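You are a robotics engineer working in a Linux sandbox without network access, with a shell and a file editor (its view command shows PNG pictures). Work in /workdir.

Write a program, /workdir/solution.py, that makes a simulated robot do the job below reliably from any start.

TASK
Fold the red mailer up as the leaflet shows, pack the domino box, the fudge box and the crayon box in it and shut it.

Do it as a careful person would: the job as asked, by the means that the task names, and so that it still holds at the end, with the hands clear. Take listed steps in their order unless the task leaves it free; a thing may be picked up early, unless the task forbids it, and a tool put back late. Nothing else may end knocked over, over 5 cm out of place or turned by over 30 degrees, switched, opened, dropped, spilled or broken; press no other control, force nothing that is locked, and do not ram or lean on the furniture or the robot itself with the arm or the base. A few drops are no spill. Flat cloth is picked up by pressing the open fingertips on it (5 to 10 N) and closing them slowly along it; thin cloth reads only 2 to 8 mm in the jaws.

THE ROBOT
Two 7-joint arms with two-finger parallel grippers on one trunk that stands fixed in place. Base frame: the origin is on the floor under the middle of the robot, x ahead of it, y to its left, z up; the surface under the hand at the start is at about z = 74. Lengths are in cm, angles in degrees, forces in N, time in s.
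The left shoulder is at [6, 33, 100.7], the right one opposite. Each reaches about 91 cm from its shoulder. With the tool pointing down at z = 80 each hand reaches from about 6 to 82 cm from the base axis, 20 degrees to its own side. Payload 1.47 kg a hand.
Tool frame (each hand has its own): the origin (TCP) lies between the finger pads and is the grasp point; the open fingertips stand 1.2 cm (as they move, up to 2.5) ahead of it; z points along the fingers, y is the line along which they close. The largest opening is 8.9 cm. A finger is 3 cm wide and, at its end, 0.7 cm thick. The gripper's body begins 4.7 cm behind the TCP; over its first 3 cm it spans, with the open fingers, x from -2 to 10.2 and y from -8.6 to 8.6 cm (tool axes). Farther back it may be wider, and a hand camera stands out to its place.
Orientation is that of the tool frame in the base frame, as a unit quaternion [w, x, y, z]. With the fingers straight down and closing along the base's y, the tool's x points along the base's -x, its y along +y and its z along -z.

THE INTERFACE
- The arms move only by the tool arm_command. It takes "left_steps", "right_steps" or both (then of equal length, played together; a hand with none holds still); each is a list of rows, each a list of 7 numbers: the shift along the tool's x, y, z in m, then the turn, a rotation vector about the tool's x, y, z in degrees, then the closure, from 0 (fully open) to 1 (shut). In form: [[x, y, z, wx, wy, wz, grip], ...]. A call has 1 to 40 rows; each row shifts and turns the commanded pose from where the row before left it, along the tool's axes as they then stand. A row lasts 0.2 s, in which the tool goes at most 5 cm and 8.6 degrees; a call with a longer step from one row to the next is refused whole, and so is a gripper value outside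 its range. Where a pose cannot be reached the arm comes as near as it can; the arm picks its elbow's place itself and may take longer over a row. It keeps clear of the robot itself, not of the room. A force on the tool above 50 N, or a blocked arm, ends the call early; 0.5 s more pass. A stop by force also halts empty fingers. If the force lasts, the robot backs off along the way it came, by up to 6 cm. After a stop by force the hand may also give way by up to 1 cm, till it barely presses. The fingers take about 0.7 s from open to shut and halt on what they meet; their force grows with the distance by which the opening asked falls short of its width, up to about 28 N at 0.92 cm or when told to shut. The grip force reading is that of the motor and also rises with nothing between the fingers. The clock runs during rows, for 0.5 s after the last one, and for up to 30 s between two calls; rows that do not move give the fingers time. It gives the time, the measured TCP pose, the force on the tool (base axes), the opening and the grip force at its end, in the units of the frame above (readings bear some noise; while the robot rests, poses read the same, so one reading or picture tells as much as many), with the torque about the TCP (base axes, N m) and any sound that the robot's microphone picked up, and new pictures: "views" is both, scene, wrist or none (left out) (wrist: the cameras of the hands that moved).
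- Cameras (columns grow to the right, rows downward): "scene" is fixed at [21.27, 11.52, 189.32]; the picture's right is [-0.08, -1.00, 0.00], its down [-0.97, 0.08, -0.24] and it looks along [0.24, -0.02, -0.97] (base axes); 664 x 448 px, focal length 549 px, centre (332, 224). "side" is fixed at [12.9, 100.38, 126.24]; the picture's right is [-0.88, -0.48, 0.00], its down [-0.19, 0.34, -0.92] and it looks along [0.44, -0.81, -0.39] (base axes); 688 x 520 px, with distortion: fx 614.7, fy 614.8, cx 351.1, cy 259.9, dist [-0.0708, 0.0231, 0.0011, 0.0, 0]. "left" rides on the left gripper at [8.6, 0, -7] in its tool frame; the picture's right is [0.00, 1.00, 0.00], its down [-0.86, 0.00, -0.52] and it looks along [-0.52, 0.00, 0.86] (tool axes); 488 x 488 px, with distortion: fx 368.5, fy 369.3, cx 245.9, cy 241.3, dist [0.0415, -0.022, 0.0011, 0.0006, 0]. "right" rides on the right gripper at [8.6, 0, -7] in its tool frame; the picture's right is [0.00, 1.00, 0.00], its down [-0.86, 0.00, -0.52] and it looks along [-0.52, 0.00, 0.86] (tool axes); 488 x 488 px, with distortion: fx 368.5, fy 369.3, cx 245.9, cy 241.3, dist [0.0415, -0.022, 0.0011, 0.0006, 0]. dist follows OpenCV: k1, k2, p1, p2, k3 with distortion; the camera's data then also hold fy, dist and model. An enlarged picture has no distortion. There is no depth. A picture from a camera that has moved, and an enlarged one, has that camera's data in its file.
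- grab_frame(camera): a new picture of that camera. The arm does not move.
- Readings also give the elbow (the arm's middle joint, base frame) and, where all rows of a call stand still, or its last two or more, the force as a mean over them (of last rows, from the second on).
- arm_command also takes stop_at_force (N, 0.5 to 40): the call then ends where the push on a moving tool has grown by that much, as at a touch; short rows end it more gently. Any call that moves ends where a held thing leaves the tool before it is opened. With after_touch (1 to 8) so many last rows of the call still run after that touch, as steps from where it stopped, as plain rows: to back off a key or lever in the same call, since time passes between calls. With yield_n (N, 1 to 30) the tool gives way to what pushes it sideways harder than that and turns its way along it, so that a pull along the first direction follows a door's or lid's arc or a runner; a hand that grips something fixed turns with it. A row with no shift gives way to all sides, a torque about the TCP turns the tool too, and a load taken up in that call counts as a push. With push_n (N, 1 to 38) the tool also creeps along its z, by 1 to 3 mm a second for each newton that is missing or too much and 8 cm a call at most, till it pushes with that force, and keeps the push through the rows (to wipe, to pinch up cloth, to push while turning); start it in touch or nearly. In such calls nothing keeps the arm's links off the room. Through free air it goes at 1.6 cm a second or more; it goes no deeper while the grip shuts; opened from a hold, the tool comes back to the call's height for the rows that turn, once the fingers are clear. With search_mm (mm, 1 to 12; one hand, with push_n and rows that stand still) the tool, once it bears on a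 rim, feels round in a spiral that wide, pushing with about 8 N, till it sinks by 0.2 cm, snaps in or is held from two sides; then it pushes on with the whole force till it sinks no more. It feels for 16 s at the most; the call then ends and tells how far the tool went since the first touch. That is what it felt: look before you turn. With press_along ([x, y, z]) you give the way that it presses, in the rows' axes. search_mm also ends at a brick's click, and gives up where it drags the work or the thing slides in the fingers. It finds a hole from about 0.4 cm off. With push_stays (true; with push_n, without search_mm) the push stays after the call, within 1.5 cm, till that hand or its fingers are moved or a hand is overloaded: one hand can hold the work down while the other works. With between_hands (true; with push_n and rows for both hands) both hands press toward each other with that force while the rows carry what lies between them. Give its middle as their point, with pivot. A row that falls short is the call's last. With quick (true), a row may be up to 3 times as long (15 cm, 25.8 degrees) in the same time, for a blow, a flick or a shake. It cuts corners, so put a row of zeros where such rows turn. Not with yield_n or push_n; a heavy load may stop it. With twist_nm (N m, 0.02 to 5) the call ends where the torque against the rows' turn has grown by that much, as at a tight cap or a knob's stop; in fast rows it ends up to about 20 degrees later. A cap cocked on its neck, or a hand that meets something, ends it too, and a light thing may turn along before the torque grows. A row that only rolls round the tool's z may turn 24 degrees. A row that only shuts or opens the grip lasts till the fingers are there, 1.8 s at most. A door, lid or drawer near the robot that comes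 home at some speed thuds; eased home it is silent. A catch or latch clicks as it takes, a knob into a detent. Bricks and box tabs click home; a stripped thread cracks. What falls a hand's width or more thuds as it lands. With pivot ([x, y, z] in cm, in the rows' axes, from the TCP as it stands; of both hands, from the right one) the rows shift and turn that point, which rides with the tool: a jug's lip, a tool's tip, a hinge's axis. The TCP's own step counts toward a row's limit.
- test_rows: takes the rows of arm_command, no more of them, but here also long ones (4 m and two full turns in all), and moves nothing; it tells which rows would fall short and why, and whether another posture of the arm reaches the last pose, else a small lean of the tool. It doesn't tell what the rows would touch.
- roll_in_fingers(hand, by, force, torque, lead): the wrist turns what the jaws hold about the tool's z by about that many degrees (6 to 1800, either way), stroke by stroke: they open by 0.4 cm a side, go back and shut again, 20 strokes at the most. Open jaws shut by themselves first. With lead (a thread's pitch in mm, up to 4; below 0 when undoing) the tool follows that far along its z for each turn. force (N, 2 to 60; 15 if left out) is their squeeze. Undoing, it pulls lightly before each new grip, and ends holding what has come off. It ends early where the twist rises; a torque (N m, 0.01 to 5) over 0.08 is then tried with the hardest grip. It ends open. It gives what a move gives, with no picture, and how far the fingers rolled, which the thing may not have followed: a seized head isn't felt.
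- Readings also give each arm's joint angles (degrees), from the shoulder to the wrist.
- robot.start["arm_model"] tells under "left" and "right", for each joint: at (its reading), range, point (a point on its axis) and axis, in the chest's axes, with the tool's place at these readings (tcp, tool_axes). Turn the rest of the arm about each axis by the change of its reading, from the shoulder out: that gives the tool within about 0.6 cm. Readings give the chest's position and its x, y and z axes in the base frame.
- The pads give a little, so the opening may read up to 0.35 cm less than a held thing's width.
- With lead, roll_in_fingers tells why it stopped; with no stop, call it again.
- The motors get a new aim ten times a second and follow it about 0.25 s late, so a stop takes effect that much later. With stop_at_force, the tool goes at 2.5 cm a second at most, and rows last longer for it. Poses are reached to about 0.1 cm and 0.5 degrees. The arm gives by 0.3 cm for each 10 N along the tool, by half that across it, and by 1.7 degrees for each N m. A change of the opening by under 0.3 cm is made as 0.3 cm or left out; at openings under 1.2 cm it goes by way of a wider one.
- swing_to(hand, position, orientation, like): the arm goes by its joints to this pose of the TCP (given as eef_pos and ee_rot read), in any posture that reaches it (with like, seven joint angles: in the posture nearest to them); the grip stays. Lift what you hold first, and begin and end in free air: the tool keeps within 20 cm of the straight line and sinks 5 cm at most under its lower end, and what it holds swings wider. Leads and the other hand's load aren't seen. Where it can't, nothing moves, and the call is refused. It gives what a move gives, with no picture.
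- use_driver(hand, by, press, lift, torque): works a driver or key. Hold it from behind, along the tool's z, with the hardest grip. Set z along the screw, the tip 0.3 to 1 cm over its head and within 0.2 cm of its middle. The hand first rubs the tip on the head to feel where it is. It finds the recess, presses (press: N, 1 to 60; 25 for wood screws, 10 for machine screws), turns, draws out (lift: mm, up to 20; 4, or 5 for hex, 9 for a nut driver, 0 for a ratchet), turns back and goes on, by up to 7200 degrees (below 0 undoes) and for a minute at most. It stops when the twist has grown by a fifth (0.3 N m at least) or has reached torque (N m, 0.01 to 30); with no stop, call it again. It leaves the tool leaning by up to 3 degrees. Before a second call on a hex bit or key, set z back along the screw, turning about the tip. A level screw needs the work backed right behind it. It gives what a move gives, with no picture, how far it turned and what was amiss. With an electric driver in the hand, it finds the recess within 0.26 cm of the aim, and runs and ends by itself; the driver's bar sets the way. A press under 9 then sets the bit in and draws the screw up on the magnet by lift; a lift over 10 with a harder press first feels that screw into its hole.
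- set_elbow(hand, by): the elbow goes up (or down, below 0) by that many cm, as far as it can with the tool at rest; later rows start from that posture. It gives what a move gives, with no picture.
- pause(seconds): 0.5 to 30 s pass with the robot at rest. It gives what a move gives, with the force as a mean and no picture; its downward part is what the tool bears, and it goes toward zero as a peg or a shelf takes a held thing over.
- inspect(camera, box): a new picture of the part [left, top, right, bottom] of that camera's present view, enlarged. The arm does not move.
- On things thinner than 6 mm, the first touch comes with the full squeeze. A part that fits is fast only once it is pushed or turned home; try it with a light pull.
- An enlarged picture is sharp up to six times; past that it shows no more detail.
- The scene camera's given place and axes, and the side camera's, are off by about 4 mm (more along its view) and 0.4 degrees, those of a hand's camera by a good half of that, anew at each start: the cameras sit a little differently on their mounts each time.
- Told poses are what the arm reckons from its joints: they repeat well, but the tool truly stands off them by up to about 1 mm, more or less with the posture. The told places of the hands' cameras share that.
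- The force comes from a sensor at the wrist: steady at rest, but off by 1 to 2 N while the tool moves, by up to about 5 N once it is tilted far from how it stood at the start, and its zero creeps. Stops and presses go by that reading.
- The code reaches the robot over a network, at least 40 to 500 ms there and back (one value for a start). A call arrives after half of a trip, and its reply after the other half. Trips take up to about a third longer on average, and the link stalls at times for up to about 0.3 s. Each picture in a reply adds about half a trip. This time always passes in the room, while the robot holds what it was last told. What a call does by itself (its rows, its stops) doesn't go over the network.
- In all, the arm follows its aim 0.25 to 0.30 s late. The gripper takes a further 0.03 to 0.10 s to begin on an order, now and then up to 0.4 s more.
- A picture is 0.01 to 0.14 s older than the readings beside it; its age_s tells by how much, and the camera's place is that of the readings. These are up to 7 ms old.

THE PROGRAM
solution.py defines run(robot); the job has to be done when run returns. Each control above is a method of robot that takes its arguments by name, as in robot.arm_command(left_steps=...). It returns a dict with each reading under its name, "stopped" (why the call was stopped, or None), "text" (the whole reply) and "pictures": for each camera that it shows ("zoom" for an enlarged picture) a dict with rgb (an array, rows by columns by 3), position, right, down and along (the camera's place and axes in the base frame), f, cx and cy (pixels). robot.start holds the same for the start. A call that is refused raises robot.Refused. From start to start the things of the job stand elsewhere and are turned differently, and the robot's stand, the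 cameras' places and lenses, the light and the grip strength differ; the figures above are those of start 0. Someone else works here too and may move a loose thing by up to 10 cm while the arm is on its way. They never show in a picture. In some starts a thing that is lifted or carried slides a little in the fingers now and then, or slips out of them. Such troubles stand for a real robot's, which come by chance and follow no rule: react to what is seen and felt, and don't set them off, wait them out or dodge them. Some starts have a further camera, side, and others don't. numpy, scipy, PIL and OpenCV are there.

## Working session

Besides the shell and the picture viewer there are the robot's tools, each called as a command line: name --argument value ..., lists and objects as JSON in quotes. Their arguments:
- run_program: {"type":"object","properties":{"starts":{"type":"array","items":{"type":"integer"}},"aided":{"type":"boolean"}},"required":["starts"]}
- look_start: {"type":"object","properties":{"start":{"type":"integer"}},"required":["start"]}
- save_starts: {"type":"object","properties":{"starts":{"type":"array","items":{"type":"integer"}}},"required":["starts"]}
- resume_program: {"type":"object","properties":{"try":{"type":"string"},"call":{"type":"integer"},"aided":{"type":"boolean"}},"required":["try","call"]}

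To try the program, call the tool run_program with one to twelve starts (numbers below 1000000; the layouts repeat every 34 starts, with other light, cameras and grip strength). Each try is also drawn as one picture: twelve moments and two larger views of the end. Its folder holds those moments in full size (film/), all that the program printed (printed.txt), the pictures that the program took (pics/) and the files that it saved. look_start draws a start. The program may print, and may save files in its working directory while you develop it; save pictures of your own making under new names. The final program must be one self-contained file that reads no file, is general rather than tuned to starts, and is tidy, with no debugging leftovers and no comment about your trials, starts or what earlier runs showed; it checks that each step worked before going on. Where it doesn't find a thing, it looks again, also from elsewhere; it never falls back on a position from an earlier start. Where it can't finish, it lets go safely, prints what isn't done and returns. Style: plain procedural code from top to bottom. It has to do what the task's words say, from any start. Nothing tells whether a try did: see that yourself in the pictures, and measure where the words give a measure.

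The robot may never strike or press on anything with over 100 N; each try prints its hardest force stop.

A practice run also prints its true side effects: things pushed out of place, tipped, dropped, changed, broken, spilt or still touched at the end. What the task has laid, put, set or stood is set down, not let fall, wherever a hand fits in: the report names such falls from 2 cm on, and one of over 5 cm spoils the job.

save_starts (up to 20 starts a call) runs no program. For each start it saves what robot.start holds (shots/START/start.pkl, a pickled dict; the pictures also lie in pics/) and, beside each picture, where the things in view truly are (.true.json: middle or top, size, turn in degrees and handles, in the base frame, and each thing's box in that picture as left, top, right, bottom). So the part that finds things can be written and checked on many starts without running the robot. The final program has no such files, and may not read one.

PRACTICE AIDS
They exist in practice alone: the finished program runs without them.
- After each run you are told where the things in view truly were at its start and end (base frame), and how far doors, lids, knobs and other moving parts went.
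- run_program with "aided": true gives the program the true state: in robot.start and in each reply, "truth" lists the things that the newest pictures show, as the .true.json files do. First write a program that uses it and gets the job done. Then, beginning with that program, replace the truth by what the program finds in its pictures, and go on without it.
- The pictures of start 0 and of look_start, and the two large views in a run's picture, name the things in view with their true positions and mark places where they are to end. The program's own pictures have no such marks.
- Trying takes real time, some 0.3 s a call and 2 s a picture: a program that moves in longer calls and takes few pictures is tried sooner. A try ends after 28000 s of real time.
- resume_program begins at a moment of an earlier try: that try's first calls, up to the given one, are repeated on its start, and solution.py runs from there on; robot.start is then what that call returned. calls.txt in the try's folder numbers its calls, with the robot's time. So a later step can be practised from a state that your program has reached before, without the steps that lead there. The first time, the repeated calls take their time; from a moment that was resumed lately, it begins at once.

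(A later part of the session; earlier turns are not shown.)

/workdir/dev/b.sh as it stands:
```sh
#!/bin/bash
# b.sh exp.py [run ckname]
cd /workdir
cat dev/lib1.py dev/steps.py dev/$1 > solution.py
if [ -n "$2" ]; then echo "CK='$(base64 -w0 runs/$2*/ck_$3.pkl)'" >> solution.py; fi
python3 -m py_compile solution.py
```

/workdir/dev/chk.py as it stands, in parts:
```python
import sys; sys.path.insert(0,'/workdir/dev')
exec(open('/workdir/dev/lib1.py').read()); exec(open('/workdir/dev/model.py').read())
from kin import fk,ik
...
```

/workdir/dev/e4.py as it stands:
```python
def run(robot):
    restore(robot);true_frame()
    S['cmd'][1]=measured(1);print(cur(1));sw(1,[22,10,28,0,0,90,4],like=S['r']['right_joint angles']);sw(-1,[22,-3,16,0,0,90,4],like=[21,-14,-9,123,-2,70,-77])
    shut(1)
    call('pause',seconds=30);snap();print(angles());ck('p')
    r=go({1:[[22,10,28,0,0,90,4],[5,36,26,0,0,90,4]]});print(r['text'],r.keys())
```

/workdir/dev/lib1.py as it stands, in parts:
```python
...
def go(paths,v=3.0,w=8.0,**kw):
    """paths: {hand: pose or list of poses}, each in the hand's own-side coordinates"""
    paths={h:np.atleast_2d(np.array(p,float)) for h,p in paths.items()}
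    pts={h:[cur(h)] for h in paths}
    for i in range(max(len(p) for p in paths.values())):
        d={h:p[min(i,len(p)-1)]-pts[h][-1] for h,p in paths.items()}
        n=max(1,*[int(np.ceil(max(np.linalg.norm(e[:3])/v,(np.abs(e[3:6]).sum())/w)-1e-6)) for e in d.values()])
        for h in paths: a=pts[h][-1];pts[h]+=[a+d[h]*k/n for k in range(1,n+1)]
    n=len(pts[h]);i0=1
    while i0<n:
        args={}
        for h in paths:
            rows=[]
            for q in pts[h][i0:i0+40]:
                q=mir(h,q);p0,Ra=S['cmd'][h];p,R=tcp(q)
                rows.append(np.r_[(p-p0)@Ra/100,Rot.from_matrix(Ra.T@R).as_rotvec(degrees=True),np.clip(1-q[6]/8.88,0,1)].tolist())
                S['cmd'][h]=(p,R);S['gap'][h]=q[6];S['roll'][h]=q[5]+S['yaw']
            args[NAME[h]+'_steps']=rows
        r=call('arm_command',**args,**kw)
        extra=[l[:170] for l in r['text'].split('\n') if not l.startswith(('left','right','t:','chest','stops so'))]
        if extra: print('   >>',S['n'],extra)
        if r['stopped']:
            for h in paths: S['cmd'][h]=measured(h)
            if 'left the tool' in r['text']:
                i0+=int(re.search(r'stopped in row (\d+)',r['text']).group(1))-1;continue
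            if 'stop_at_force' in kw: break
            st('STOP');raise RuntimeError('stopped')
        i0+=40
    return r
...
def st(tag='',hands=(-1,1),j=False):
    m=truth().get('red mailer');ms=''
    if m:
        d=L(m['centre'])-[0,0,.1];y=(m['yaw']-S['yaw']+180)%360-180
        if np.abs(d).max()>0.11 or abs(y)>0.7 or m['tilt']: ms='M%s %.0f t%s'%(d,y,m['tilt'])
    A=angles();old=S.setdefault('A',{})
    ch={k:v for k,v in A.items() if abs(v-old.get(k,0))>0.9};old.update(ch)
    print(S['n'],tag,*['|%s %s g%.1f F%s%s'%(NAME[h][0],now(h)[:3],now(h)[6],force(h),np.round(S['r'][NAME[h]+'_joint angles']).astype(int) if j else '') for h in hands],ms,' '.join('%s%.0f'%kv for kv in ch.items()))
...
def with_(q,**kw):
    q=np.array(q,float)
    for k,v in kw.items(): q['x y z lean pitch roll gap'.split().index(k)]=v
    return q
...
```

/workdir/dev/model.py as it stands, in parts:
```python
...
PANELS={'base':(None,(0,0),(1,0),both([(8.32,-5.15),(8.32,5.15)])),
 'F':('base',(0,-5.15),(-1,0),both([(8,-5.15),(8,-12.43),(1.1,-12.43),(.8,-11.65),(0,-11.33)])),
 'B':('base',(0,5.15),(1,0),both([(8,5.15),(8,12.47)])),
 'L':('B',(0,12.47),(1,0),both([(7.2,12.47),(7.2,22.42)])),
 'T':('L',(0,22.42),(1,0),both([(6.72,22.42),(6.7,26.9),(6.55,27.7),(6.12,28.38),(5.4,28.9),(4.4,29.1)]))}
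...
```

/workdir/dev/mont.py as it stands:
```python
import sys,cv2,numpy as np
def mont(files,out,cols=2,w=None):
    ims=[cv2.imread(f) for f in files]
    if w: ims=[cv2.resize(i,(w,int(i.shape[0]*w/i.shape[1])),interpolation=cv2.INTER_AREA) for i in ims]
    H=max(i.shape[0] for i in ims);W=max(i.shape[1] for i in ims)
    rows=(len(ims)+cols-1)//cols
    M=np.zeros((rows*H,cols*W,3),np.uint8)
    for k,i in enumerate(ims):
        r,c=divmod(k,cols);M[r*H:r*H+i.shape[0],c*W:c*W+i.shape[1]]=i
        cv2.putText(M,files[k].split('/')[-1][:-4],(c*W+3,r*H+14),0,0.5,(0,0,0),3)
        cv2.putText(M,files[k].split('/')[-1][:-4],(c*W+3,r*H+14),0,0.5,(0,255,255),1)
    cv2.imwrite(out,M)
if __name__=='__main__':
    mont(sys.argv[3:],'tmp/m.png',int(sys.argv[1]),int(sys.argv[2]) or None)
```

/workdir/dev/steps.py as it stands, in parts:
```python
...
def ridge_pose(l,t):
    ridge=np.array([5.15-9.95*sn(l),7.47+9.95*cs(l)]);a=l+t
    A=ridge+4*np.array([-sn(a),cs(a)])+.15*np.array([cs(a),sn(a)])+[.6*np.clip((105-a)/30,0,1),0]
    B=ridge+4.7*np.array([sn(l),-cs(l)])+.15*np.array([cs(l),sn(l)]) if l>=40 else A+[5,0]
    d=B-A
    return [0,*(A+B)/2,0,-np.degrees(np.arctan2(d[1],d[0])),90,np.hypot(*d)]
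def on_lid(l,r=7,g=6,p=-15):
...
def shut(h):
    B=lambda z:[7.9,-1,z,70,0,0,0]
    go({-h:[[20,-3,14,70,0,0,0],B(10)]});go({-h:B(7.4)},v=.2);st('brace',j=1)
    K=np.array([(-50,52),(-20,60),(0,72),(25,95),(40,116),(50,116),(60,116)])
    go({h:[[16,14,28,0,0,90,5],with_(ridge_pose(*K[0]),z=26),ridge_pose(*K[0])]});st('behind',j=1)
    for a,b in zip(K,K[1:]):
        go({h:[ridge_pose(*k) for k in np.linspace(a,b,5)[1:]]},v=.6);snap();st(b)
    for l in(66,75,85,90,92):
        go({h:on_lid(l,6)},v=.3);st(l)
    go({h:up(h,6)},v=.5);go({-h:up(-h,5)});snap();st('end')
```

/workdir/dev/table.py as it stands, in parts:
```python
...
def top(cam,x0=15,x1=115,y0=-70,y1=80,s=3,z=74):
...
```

View /workdir/tmp/m.png

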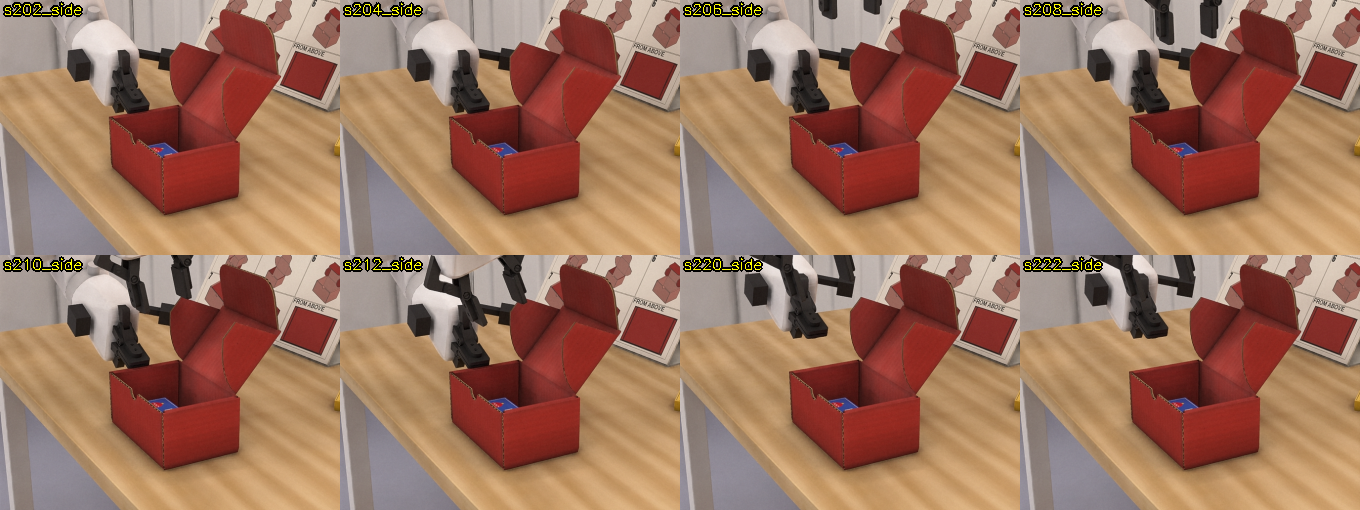

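```bash
cd /workdir && python3 - <<'E'
s=open('dev/lib1.py').read()
s=s.replace("        if r['stopped']:\n","        if 'out of reach' in r['text']: print([l for l in r['text'].split('\\n') if 'reach' in l]);raise RuntimeError('reach')\n        if r['stopped']:\n")
open('dev/lib1.py','w').write(s)
s=open('dev/steps.py').read()
s=s.replace("else A+[5,0]","else A+[5,np.interp(l,[0,25],[1.3,0])]")
s=s.replace("return [0,*(A+B)/2,0,-np","return [1,*((A+B)/2+[0,.3]),15,-np")
s=s.replace("[16,14,28,0,0,90,5],with_(ridge_pose(*K[0]),z=26),","with_(ridge_pose(*K[0]),x=16),")
open('dev/steps.py','w').write(s)
E
sed -i '/r=go({1:\[\[22,10/d' dev/e4.py; dev/b.sh e4.py 039 o
```

```text
(no output)
```

resume_program --try "039_start30" --call 195 --aided true

```text
start 30: the program ran to its end; ended at 502 s after 27 calls; force stops 0; side effects: none; picture: runs/041_start30/film.png
truly, at the start (base frame, cm): red mailer middle [50.0, 9.2, 74.1], turned -76.0 degrees; domino box middle [45.7, -30.0, 74.8], turned 128.0 degrees; red mailer inside top [50.4, 9.3, 74.3], turned -76.0 degrees; fudge box middle [57.9, 43.7, 74.8], turned -127.0 degrees; crayon box middle [69.4, -9.2, 74.8], turned 143.0 degrees; red mailer left wall top middle [46.1, 24.7, 74.1], turned to 0.0 degrees (shut 90.0, open 0.0); red mailer left inner wall middle [45.2, 28.5, 74.1], turned to 0.0 degrees (shut 90.0, open 0.0); red mailer left outer wall middle [47.1, 20.9, 74.1], turned to -0.0 degrees (shut 90.0, open 0.0); red mailer left back ear middle [55.9, 21.3, 74.1], turned to 0.0 degrees (shut 90.0, open 0.0); red mailer left front ear middle [39.1, 17.1, 74.1], turned to -0.0 degrees (shut 90.0, open 0.0); red mailer right inner wall middle [54.9, -10.0, 74.1], turned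 to 0.0 degrees (shut 90.0, open 0.0); red mailer right wall top middle [53.9, -6.3, 74.1], turned to 0.0 degrees (shut 90.0, open 0.0); red mailer right front ear middle [44.2, -2.8, 74.1], turned to -0.0 degrees (shut 90.0, open 0.0); red mailer right outer wall middle [53.0, -2.4, 74.1], turned to -0.0 degrees (shut 90.0, open 0.0); red mailer left lid wing middle [64.4, 23.1, 74.1], turned to 0.0 degrees (shut 90.0, open 0.0); red mailer back wall middle [58.6, 11.4, 74.1], turned to -0.0 degrees (shut 90.0, open 0.0)
truly, at the end (base frame, cm): red mailer middle [46.0, 5.6, 74.1], turned -90.0 degrees; fudge box middle [45.5, 5.7, 76.7], turned -91.0 degrees; crayon box middle [75.5, 0.0, 74.8], turned 131.0 degrees; red mailer left wall top middle [46.1, 13.6, 81.4], turned to 93.5 degrees (shut 90.0, open 0.0); red mailer lid middle [46.2, 5.6, 81.4], turned to 90.4 degrees (shut 90.0, open 0.0); red mailer left lid wing middle [46.4, 12.8, 78.7], turned to 89.9 degrees (shut 90.0, open 0.0); red mailer left outer wall middle [46.1, 13.9, 77.8], turned to 89.6 degrees (shut 90.0, open 0.0); red mailer left inner wall middle [46.1, 13.2, 77.8], turned to 85.9 degrees (shut 90.0, open 0.0); red mailer left front ear middle [43.2, 13.6, 77.7], turned to 89.5 degrees (shut 90.0, open 0.0); red mailer tuck flap middle [41.2, 5.6, 78.1], turned to 89.2 degrees (shut 90.0, open 0.0); red mailer left back ear middle [49.0, 13.5, 77.6], turned to 89.5 degrees (shut 90.0, open 0.0); red mailer front wall middle [40.9, 5.6, 77.8], turned to 89.4 degrees (shut 90.0, open 0.0); red mailer right wall top middle [46.0, -2.5, 81.4], turned to 90.5 degrees (shut 90.0, open 0.0); red mailer right lid wing middle [46.3, -1.7, 78.7], turned to 89.9 degrees (shut 90.0, open 0.0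); red mailer right front ear middle [43.1, -2.4, 77.7], turned to 89.5 degrees (shut 90.0, open 0.0); red mailer right inner wall middle [46.0, -2.1, 77.9], turned to 88.9 degrees (shut 90.0, open 0.0)
truly, parts that move: red mailer left wall top turns from 90 (shut) to 0 (open) degrees: 0 at the start, 0 to 93.5 on the way, 93.5 at the end; red mailer left inner wall turns from 90 (shut) to 0 (open) degrees: 0 at the start, 0 to 86 on the way, 85.9 at the end; red mailer left outer wall turns from 90 (shut) to 0 (open) degrees: -0 at the start, -0 to 89.8 on the way, 89.6 at the end; red mailer left back ear turns from 90 (shut) to 0 (open) degrees: 0 at the start, 0 to 89.5 on the way, 89.5 at the end; red mailer left front ear turns from 90 (shut) to 0 (open) degrees: -0 at the start, -0 to 89.5 on the way, 89.5 at the end; red mailer right inner wall turns from 90 (shut) to 0 (open) degrees: 0 at the start, 0 to 88.9 on the way, 88.9 at the end; red mailer right wall top turns from 90 (shut) to 0 (open) degrees: 0 at the start, 0 to 90.7 on the way, 90.5 at the end; red mailer right front ear turns from 90 (shut) to 0 (open) degrees: -0 at the start, -0 to 89.5 on the way, 89.5 at the end
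[ 29.9  26.   28.6   0.5  -0.1 121.4   5. ]
199 brace |l [ 7.9 -1.   8. ] g0.0 F[ 1.4 -5.2 12.7][ 12  24 -19 134  80  82 -68] |r [22. 10. 28.] g5.0 F[ 0.  -0.2 -0.1][ 18   8   1  94   0  78 -71]  
200 behind |l [ 7.9 -1.   8. ] g0.0 F[ 1.5 -4.9 12.6][ 12  24 -19 134  80  82 -68] |r [ 0.9 15.9 18.7] g5.0 F[ 0.3 -0.2  0.1][ 28  25   6  94   4  41 -61]  rT90
202 [-20  60] |l [ 7.9 -1.   8. ] g0.0 F[ 1.7 -4.6 12.7] |r [ 1.   9.2 20.8] g5.0 F[0.3 0.3 0. ]  B90 L-17 T56
204 [ 0 72] |l [ 7.9 -1.   8. ] g0.0 F[ 1.4 -4.4 12.4] |r [ 0.9  4.5 19.7] g5.0 F[0.5 0.  1.1]  L2 T69
206 [25 95] |l [ 7.9 -1.   8. ] g0.0 F[ 1.5 -4.7 12.7] |r [ 1.  -0.2 14.9] g5.0 F[ 1.5 -1.8  2. ]  L32 T86
208 [ 40 116] |l [ 7.9 -0.9  8. ] g0.0 F[ 1.3 -4.  12.4] |r [ 1.  -0.7 11.9] g5.1 F[ 2.1 -3.6  3.3]  L49 T110
210 [ 50 116] |l [ 7.9 -0.9  8. ] g0.0 F[ 1.1 -3.7 12.3] |r [ 0.9 -1.4 10.9] g5.0 F[ 0.1 -3.   2.4]  L58
212 [ 60 116] |l [ 7.9 -0.9  8. ] g0.0 F[ 0.9 -3.4 12.2] |r [ 0.9 -1.8  9.7] g5.0 F[ 0.3 -2.7  2.4] M[-0.   0.1 -0. ] 1 t0 L68
213 66 |l [ 7.9 -0.9  8. ] g0.0 F[ 1.2 -3.6 12.4] |r [-0.  -3.3  9.3] g6.0 F[ 0.3  0.4 -0.1] M[-0.   0.1 -0. ] 1 t0 L67 T105
214 75 |l [ 7.9 -0.9  8. ] g0.0 F[ 1.  -3.4 12.4] |r [-0.  -3.5  8.6] g6.1 F[0.8 0.  3.1] M[-0.   0.1 -0. ] 1 t0 L73 T102
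215 85 |l [ 7.9 -0.9  8. ] g0.0 F[ 1.  -3.2 12.2] |r [-0.  -3.8  7.5] g6.0 F[-0.1 -0.5  2.3] M[-0.   0.1 -0. ] 1 t0 L84 T95
216 90 |l [ 7.9 -0.9  8. ] g0.0 F[ 1.  -3.3 12.3] |r [-0.1 -3.8  6.9] g6.0 F[-0.3 -0.1  2.2] M[-0.   0.1 -0. ] 1 t0 L89 T91
217 92 |l [ 7.9 -0.9  8. ] g0.0 F[ 1.  -3.  12.1] |r [-0.  -3.8  6.8] g6.1 F[-0.   0.1  2.3] M[-0.   0.1 -0. ] 1 t0 L90 T89
220 end |l [ 7.9 -1.1 12.4] g0.0 F[ 1.2 -1.5 -0.2] |r [ 0.  -3.7 12.6] g6.0 F[0.3 0.3 0.2] M[-0.1  0.1 -0. ] 1 t0 
{'F': 89.4, 'L': 90.4, 'T': 89.2, 'rfe': 89.5, 'lbe': 89.5, 'rT': 90.5, 'lO': 89.6, 'lT': 93.5, 'lI': 85.9, 'rW': 89.9, 'lW': 89.9}
CK p 222
```

```bash
cd /workdir && python3 dev/mont.py 4 340 $(ls runs/041_start30/s*_s*.png | tail -8)
```

```text
(no output)
```

View /workdir/tmp/m.png

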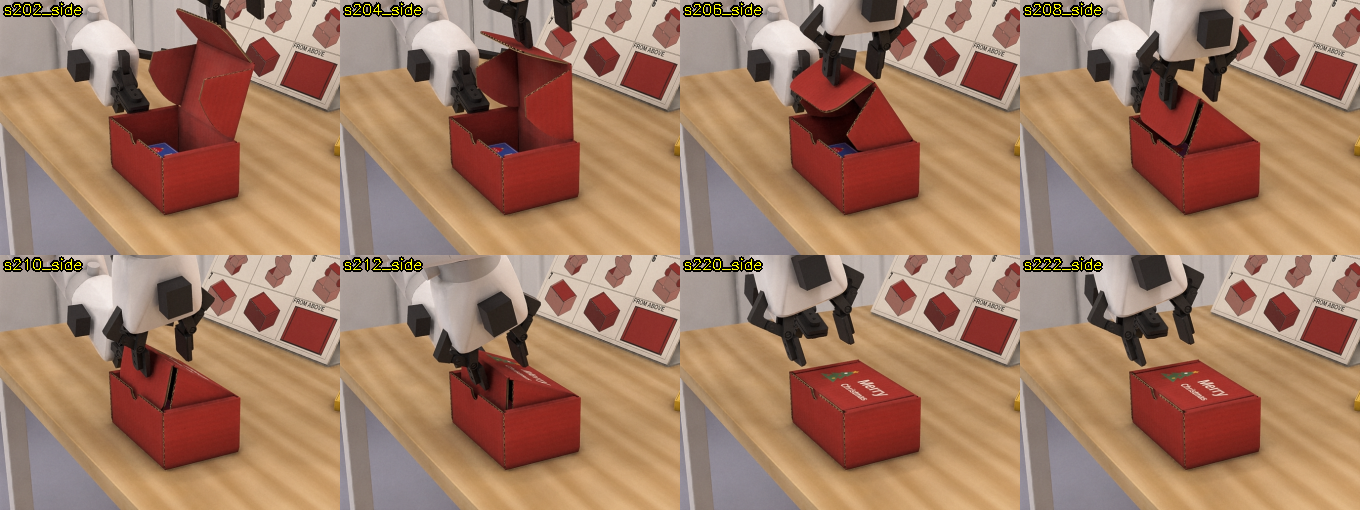

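```bash
cd /workdir
cp dev/steps.py dev/steps_aided_v1.py; cat dev/table.py dev/overview.py; python3 - <<'E'
import json,glob,pickle,numpy as np
for i in range(34):
    T={}
    for f in glob.glob('shots/%d/pics/*.true.json'%i):
        d=json.load(open(f))
        for t in (d if isinstance(d,list) else d.get('things',d)): T[t['name']]=t
    s=pickle.load(open('shots/%d/start.pkl'%i,'rb'))
    print(i,*['%s(%d,%d,%d)%s'%(n[0],*T[n]['centre'][:2],T[n]['yaw'],'' if i and T[n]['size']==Z[n] else T[n]['size']) for n in('red mailer','domino box','fudge box','crayon box') if n in T],'z',T['red mailer']['foot_top_z'][0],np.round(s['chest position'],1),[n for n in T if not n.startswith(('red','dom','fud','cra'))],'side' in s['pictures'])
    if i==0: Z={n:T[n]['size'] for n in('red mailer','domino box','fudge box','crayon box')}
E
```

```text
import sys;sys.path.insert(0,'dev')
import cv2,json,numpy as np,pickle
def top(cam,x0=15,x1=115,y0=-70,y1=80,s=3,z=74):
    Y,X=np.meshgrid(np.arange(y1,y0,-1/s),np.arange(x1,x0,-1/s))
    P=np.stack([X,Y,X*0+z],-1)-cam['position']
    w=P@cam['along'];a=(P@cam['right'])/w;b=(P@cam['down'])/w
    if 'dist' in cam:
        k1,k2,p1,p2,k3=cam['dist'];r=a*a+b*b;q=1+k1*r+k2*r*r+k3*r**3
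        a,b=a*q+2*p1*a*b+p2*(r+2*a*a),b*q+p1*(r+2*b*b)+2*p2*a*b
    u=cam['cx']+cam['f']*a;v=cam['cy']+cam.get('fy',cam['f'])*b
    return cv2.remap(cam['rgb'],u.astype('f4')-.5,v.astype('f4')-.5,cv2.INTER_LINEAR)
if __name__=='__main__':
    ims=[]
    for s in range(34):
        d=pickle.load(open(f'shots/{s}/start.pkl','rb'))
        im=top(d['pictures']['scene'],s=2)[:,:,::-1].copy()
        for x in (30,50,70,90): cv2.line(im,(0,(115-x)*2),(8,(115-x)*2),(0,0,0),1);cv2.circle(im,(160,(115-x)*2),1,(255,255,0),-1)
        cv2.putText(im,str(s),(270,15),0,.5,(0,0,255),2);ims.append(im)
    ims.append(im*0)
    cv2.imwrite('tmp/m.png',np.vstack([np.hstack(ims[i*5:i*5+5]) for i in range(7)]))
import json,glob,pickle,numpy as np,cv2
ims=[]
for s in range(34):
    d=pickle.load(open(f'shots/{s}/start.pkl','rb'))
    T={}
    for f in glob.glob(f'shots/{s}/pics/*.true.json'):
        for t in json.load(open(f))['things']: T[t['name']]=t
    print(s, d['chest position'], [ (n,t.get('centre'),t.get('size'),t.get('yaw')) for n,t in T.items() if 'size' in t and 'inside' not in n], list(d['pictures']))
    im=d['pictures']['scene']['rgb'][:,:,::-1].copy()
    im=cv2.resize(im,(664,448))
    cv2.putText(im,str(s),(5,440),0,1,(0,255,255),2)
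    ims.append(im)
ims+= [ims[0]*0]*2
for k in range(4):
    a=ims[k*9:k*9+9]
    cv2.imwrite(f'tmp/ov{k}.png',np.vstack([np.hstack(a[i*3:i*3+3]) for i in range(3)]))
0 r(47,9,149)[16.6, 10.3, 0.3] d(39,-31,0)[11.5, 5.2, 1.6] f(61,34,137)[10.5, 4.4, 1.6] c(60,-17,-141)[9.5, 5.0, 1.6] z 74.0 [ -0.    0.  100.7] [] True
1 r(38,5,-86) d(58,-34,57) f(52,35,-50) c(57,-18,158) z 74.0 [ -0.   -0.  100.7] [] True
2 r(53,13,-112) d(47,-19,16) f(73,30,-146) c(75,-21,-13) z 74.0 [  0.    0.  100.7] [] True
3 r(51,12,-128) d(59,-17,-86) f(68,41,11) c(82,-9,-121) z 74.0 [ -0.   -0.  100.7] [] True
4 r(46,0,145) d(62,-40,-40) f(42,31,90) c(40,-35,121) z 74.0 [ -0.   -0.  100.7] [] True
5 r(56,5,51) d(48,-27,165) f(49,39,65) c(78,-15,-7) z 74.0 [ -0.    0.  100.7] [] True
6 r(47,8,-173) d(37,-28,163) f(63,40,-162) c(70,-17,61) z 74.0 [ -0.    0.  100.7] [] True
7 r(57,-11,-112) d(55,-48,85) f(75,19,-169) c(64,-38,85) z 74.0 [  0.   -0.  100.7] [] True
8 r(50,11,-127) d(40,-27,-20) f(46,42,2) c(63,-20,34) z 74.0 [  0.   -0.  100.7] [] True
9 r(48,2,-69) d(74,-36,136) f(58,34,-32) c(76,-23,89) z 74.0 [  0.   -0.  100.7] [] True
10 r(55,8,-87) d(73,-34,5) f(70,32,-129) c(84,-9,-89) z 74.0 [ -0.   -0.  100.7] [] True
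11 r(57,16,-87) d(68,-20,153) f(68,34,-34) c(75,-3,-3) z 74.0 [  0.   -0.  100.7] [] True
12 r(39,8,-77) d(62,-9,-8) f(59,36,5) c(65,-24,177) z 74.0 [  0.   -0.  100.7] [] True
13 r(56,0,-109) d(55,-29,-137) f(79,24,32) c(80,-35,108) z 74.0 [  0.    0.  100.7] [] True
14 r(56,15,-86) d(53,-19,-50) f(69,33,17) c(77,-13,155) z 74.0 [ -0.    0.  100.7] [] True
15 r(52,2,-29) d(38,-16,74) f(41,55,73) c(60,-27,-121) z 74.0 [ -0.    0.  100.7] [] True
16 r(44,20,-78) d(45,-9,-137) f(67,37,-136) c(47,-24,-4) z 74.0 [ -0.    0.  100.7] [] True
17 r(44,6,143) d(49,-34,4) f(64,32,-178) c(70,-18,-96) z 74.0 [  0.    0.  100.7] [] True
18 r(43,12,56) d(31,-15,107) f(41,46,154) c(40,-14,97) z 74.0 [ -0.    0.  100.7] [] True
19 r(58,6,-90) d(57,-23,-127) f(60,40,-73) c(74,-16,117) z 74.0 [  0.    0.  100.7] [] True
20 r(42,8,-122) d(43,-26,73) f(61,34,-10) c(66,-20,-124) z 74.0 [  0.   -0.  100.7] [] True
21 r(63,19,179) d(44,-15,-47) f(65,45,-3) c(68,-24,-154) z 74.0 [ -0.   -0.  100.7] [] True
22 r(46,8,65) d(51,-21,-55) f(53,44,-141) c(68,-16,29) z 74.0 [ -0.   -0.  100.7] [] True
23 r(39,28,-95) d(46,-7,-95) f(62,52,-55) c(53,4,-4) z 74.0 [ -0.    0.  100.7] [] True
24 r(47,7,-61) d(56,-21,-175) f(49,47,-47) c(77,-5,115) z 74.0 [ -0.    0.  100.7] [] True
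25 r(54,5,-120) d(59,-26,-37) f(67,37,-15) c(86,-12,49) z 74.0 [  0.    0.  100.7] [] True
26 r(54,-9,23) d(54,-29,-156) f(66,45,-49) c(82,-10,14) z 74.0 [ -0.   -0.  100.7] [] True
27 r(55,8,-88) d(54,-32,-5) f(66,36,-144) c(71,-13,-159) z 74.0 [ -0.    0.  100.7] [] True
28 r(49,4,-6) d(37,-19,-12) f(41,48,40) c(55,-18,-1) z 74.0 [ -0.    0.  100.7] [] True
29 r(41,9,-128) d(54,-26,39) f(50,44,14) c(80,-17,100) z 74.0 [ -0.   -0.  100.7] [] True
30 r(50,9,-76) d(45,-30,128) f(57,43,-127) c(69,-9,143) z 74.0 [ -0.    0.  100.7] [] True
31 r(43,-1,-109) d(38,-30,-99) f(50,32,96) c(52,-33,62) z 74.0 [  0.    0.  100.7] [] True
32 r(42,5,-79) d(48,-26,-147) f(56,48,7) c(70,-11,-10) z 74.0 [  0.   -0.  100.7] [] True
33 r(57,0,-100) d(57,-42,13) f(55,38,2) c(39,-21,-23) z 74.0 [ -0.    0.  100.7] [] True
```

```bash
cd /workdir && cat > dev/lay.py <<'E'
import json,glob,pickle,numpy as np
def load(i):
    T={}
    for f in glob.glob('/workdir/shots/%d/pics/*.true.json'%i):
        for t in json.load(open(f))['things']: T[t['name']]=t
    return pickle.load(open('/workdir/shots/%d/start.pkl'%i,'rb')),{n[0]:(*T[n]['centre'][:2],T[n]['yaw']) for n in('red mailer','domino box','fudge box','crayon box') if n in T}
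E
cat > tmp/v.py <<'E'
import sys;sys.path.insert(0,'dev')
from table import *;from lay import load
from scipy.spatial.transform import Rotation as Rot
exec(open('dev/model.py').read())
ims=[];s=2.2
for i in range(34):
    d,T=load(i);im=top(d['pictures']['scene'],10,120,-70,80,s)[:,:,::-1].copy()
    def draw(poly,p,c):
        a=np.radians(p[2]);P=np.array(poly)@[[np.cos(a),np.sin(a)],[-np.sin(a),np.cos(a)]]+p[:2]
        cv2.polylines(im,[np.int32(np.c_[80-P[:,1],120-P[:,0]]*s)],True,c,1)
    for n,v in PANELS.items(): draw(v[3],T['r'],(0,0,0))
    for k,(a,b) in dict(d=(5.75,2.6),f=(5.25,2.2),c=(4.75,2.5)).items(): draw([(a,b),(-a,b),(-a,-b),(a,-b)],T[k],(255,0,255))
    for x in(20,40,60,80,100):
        for y in(-40,0,40): cv2.circle(im,(int((80-y)*s),int((120-x)*s)),1,(255,255,0),-1)
    cv2.putText(im,str(i),(300,15),0,.5,(0,0,255),2);ims.append(im)
ims+=[im*0]*6
cv2.imwrite('tmp/m.png',np.vstack([np.hstack(ims[i*5:i*5+5]) for i in range(4)]))
cv2.imwrite('tmp/m2.png',np.vstack([np.hstack(ims[i*5:i*5+5]) for i in range(4,7)]))
E
python3 tmp/v.py
```

```text
(no output)
```

View /workdir/tmp/m.png

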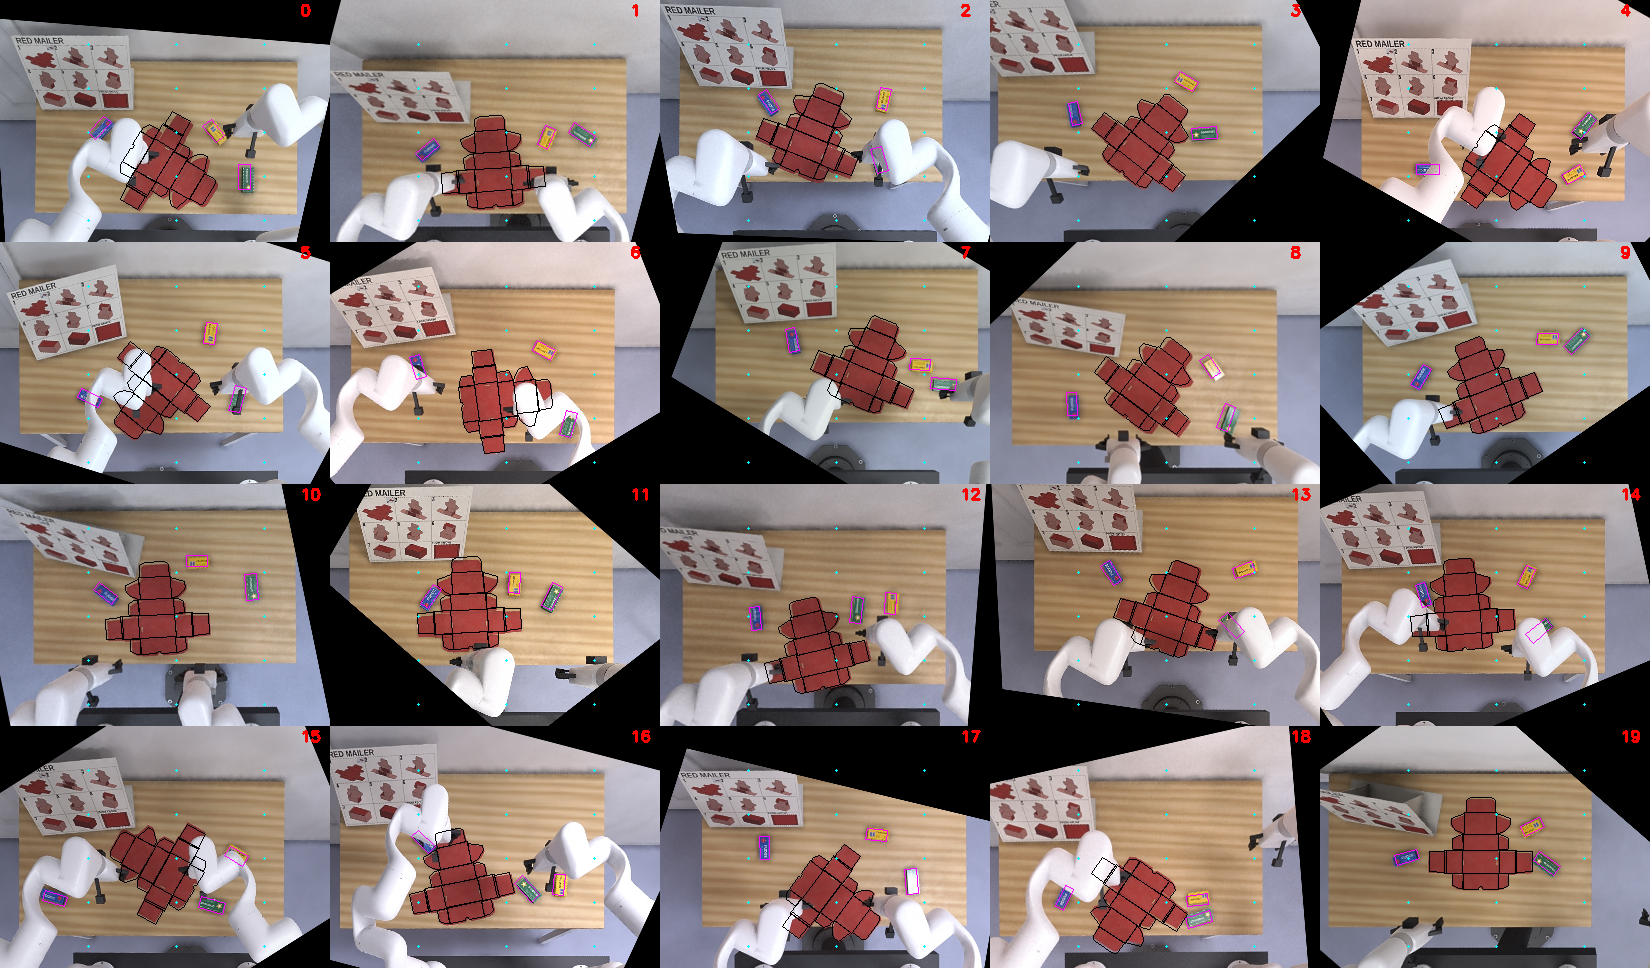

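View /workdir/tmp/m2.png

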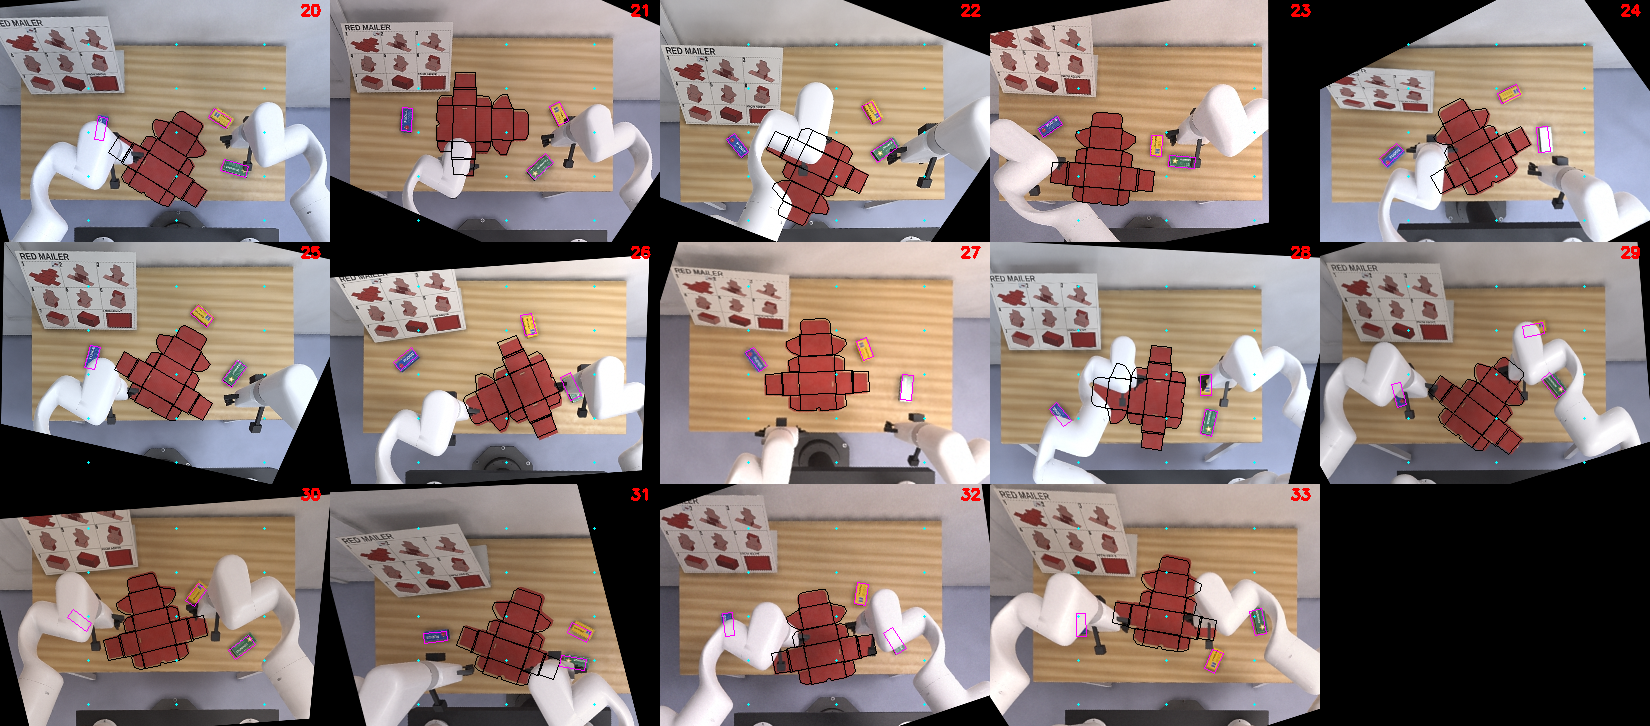

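```bash
cd /workdir
cat > tmp/v.py <<'E'
import sys;sys.path.insert(0,'dev')
from table import *;from lay import load
rows={k:[] for k in 'dfc'};st=[]
for i in range(34):
    d,T=load(i);cam=d['pictures']['scene']
    for k in 'dfc':
        x,y,_=T[k];rows[k].append(cv2.resize(top(cam,x-8,x+8,y-8,y+8,5,75)[:,:,::-1],(80,80)))
    im=top(cam,45,85,-45,5,3).astype(float)+4;l=np.log(im).reshape(-1,3);a=l[:,0]-l[:,1];b=l[:,1]-l[:,2]
    m=(b>.12)&(a>.03)&(a<.45);r=a>.55
    st.append([np.median(a[m]),np.median(b[m]),np.exp(np.median(l[m,0])),*np.percentile(a[m]-np.median(a[m]),[1,99]),*np.percentile(b[m]-np.median(b[m]),[1,95]),np.median(a[r])-np.median(a[m]) if r.any() else np.nan,np.median(b[r])-np.median(b[m]) if r.any() else np.nan,*cam['position'],cam['f'],*cam['rgb'].shape[:2]])
np.set_printoptions(precision=2,suppress=True,linewidth=200);print(np.nanpercentile(st,[0,50,100],axis=0))
cv2.imwrite('tmp/m.png',np.vstack([np.hstack(rows[k][j:j+17]) for k in 'dfc' for j in(0,17)]))
for i in range(34):
    d,T=load(i);print(i,np.round(d['left_eef_pos']),np.round(d['right_eef_pos']),end='; ')
print(cv2.imread('runs/039_start30/s173_scene.png').shape)
E
python3 tmp/v.py
```

```text
[[  0.09   0.18 162.    -0.09   0.05  -0.19   0.05   0.35  -0.23  -3.59 -33.44 180.27 307.4  448.   664.  ]
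 [  0.16   0.25 187.    -0.04   0.11  -0.08   0.07   0.69  -0.21  26.3    3.72 188.96 498.25 448.   664.  ]
 [  0.22   0.34 234.    -0.02   0.26  -0.05   0.46   0.72   0.44  86.43  36.41 221.85 615.4  448.   664.  ]]
0 [ 42.  18. 101.] [ 52. -20.  99.]; 1 [ 43.  17. 101.] [ 42. -18. 103.]; 2 [ 39.  25. 107.] [ 44. -13.  99.]; 3 [ 39.  25. 108.] [ 39. -56. 106.]; 4 [ 45.  12. 100.] [ 40. -23. 108.]; 5 [ 42.  19. 107.] [ 44. -15. 104.]; 6 [ 47.  26. 102.] [ 37. -12. 108.]; 7 [ 46.   5. 100.] [ 48. -39. 103.]; 8 [ 41.  21. 103.] [ 43. -17. 107.]; 9 [44. 15. 99.] [ 34. -62. 107.]; 10 [ 47.  20. 100.] [ 44. -13. 100.]; 11 [ 42.  20. 103.] [ 38. -11. 106.]; 12 [ 41.  22. 108.] [ 52. -16.  98.]; 13 [ 45.  11. 103.] [ 49. -22. 100.]; 14 [ 48.  24. 100.] [ 37. -12. 108.]; 15 [ 42.  20. 108.] [ 44. -13. 102.]; 16 [ 55.  32. 103.] [ 46.  -7. 100.]; 17 [ 43.  18. 100.] [ 44. -16. 100.]; 18 [ 39.  25. 108.] [ 55. -33.  97.]; 19 [ 43.  17. 100.] [ 46. -66.  99.]; 20 [ 42.  19. 104.] [ 49. -23. 100.]; 21 [ 38.  27. 108.] [ 48. -12. 104.]; 22 [ 41.  21. 106.] [ 37. -12. 108.]; 23 [ 38.  46. 107.] [ 46.  -1. 105.]; 24 [58. 29. 97.] [ 51. -10. 102.]; 25 [ 46.  25. 100.] [ 43. -17. 105.]; 26 [ 42.  19. 102.] [ 51. -22.  99.]; 27 [ 41.  22. 103.] [ 42. -18. 104.]; 28 [45. 20. 99.] [ 44. -15. 101.]; 29 [ 38.  26. 108.] [ 45. -10. 105.]; 30 [ 47.  26. 102.] [ 49. -10. 105.]; 31 [ 38.   7. 107.] [ 39. -25. 108.]; 32 [ 43.  18. 105.] [ 48. -11.  99.]; 33 [ 44.  14. 104.] [ 47. -19.  99.]; (448, 664, 3)
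```

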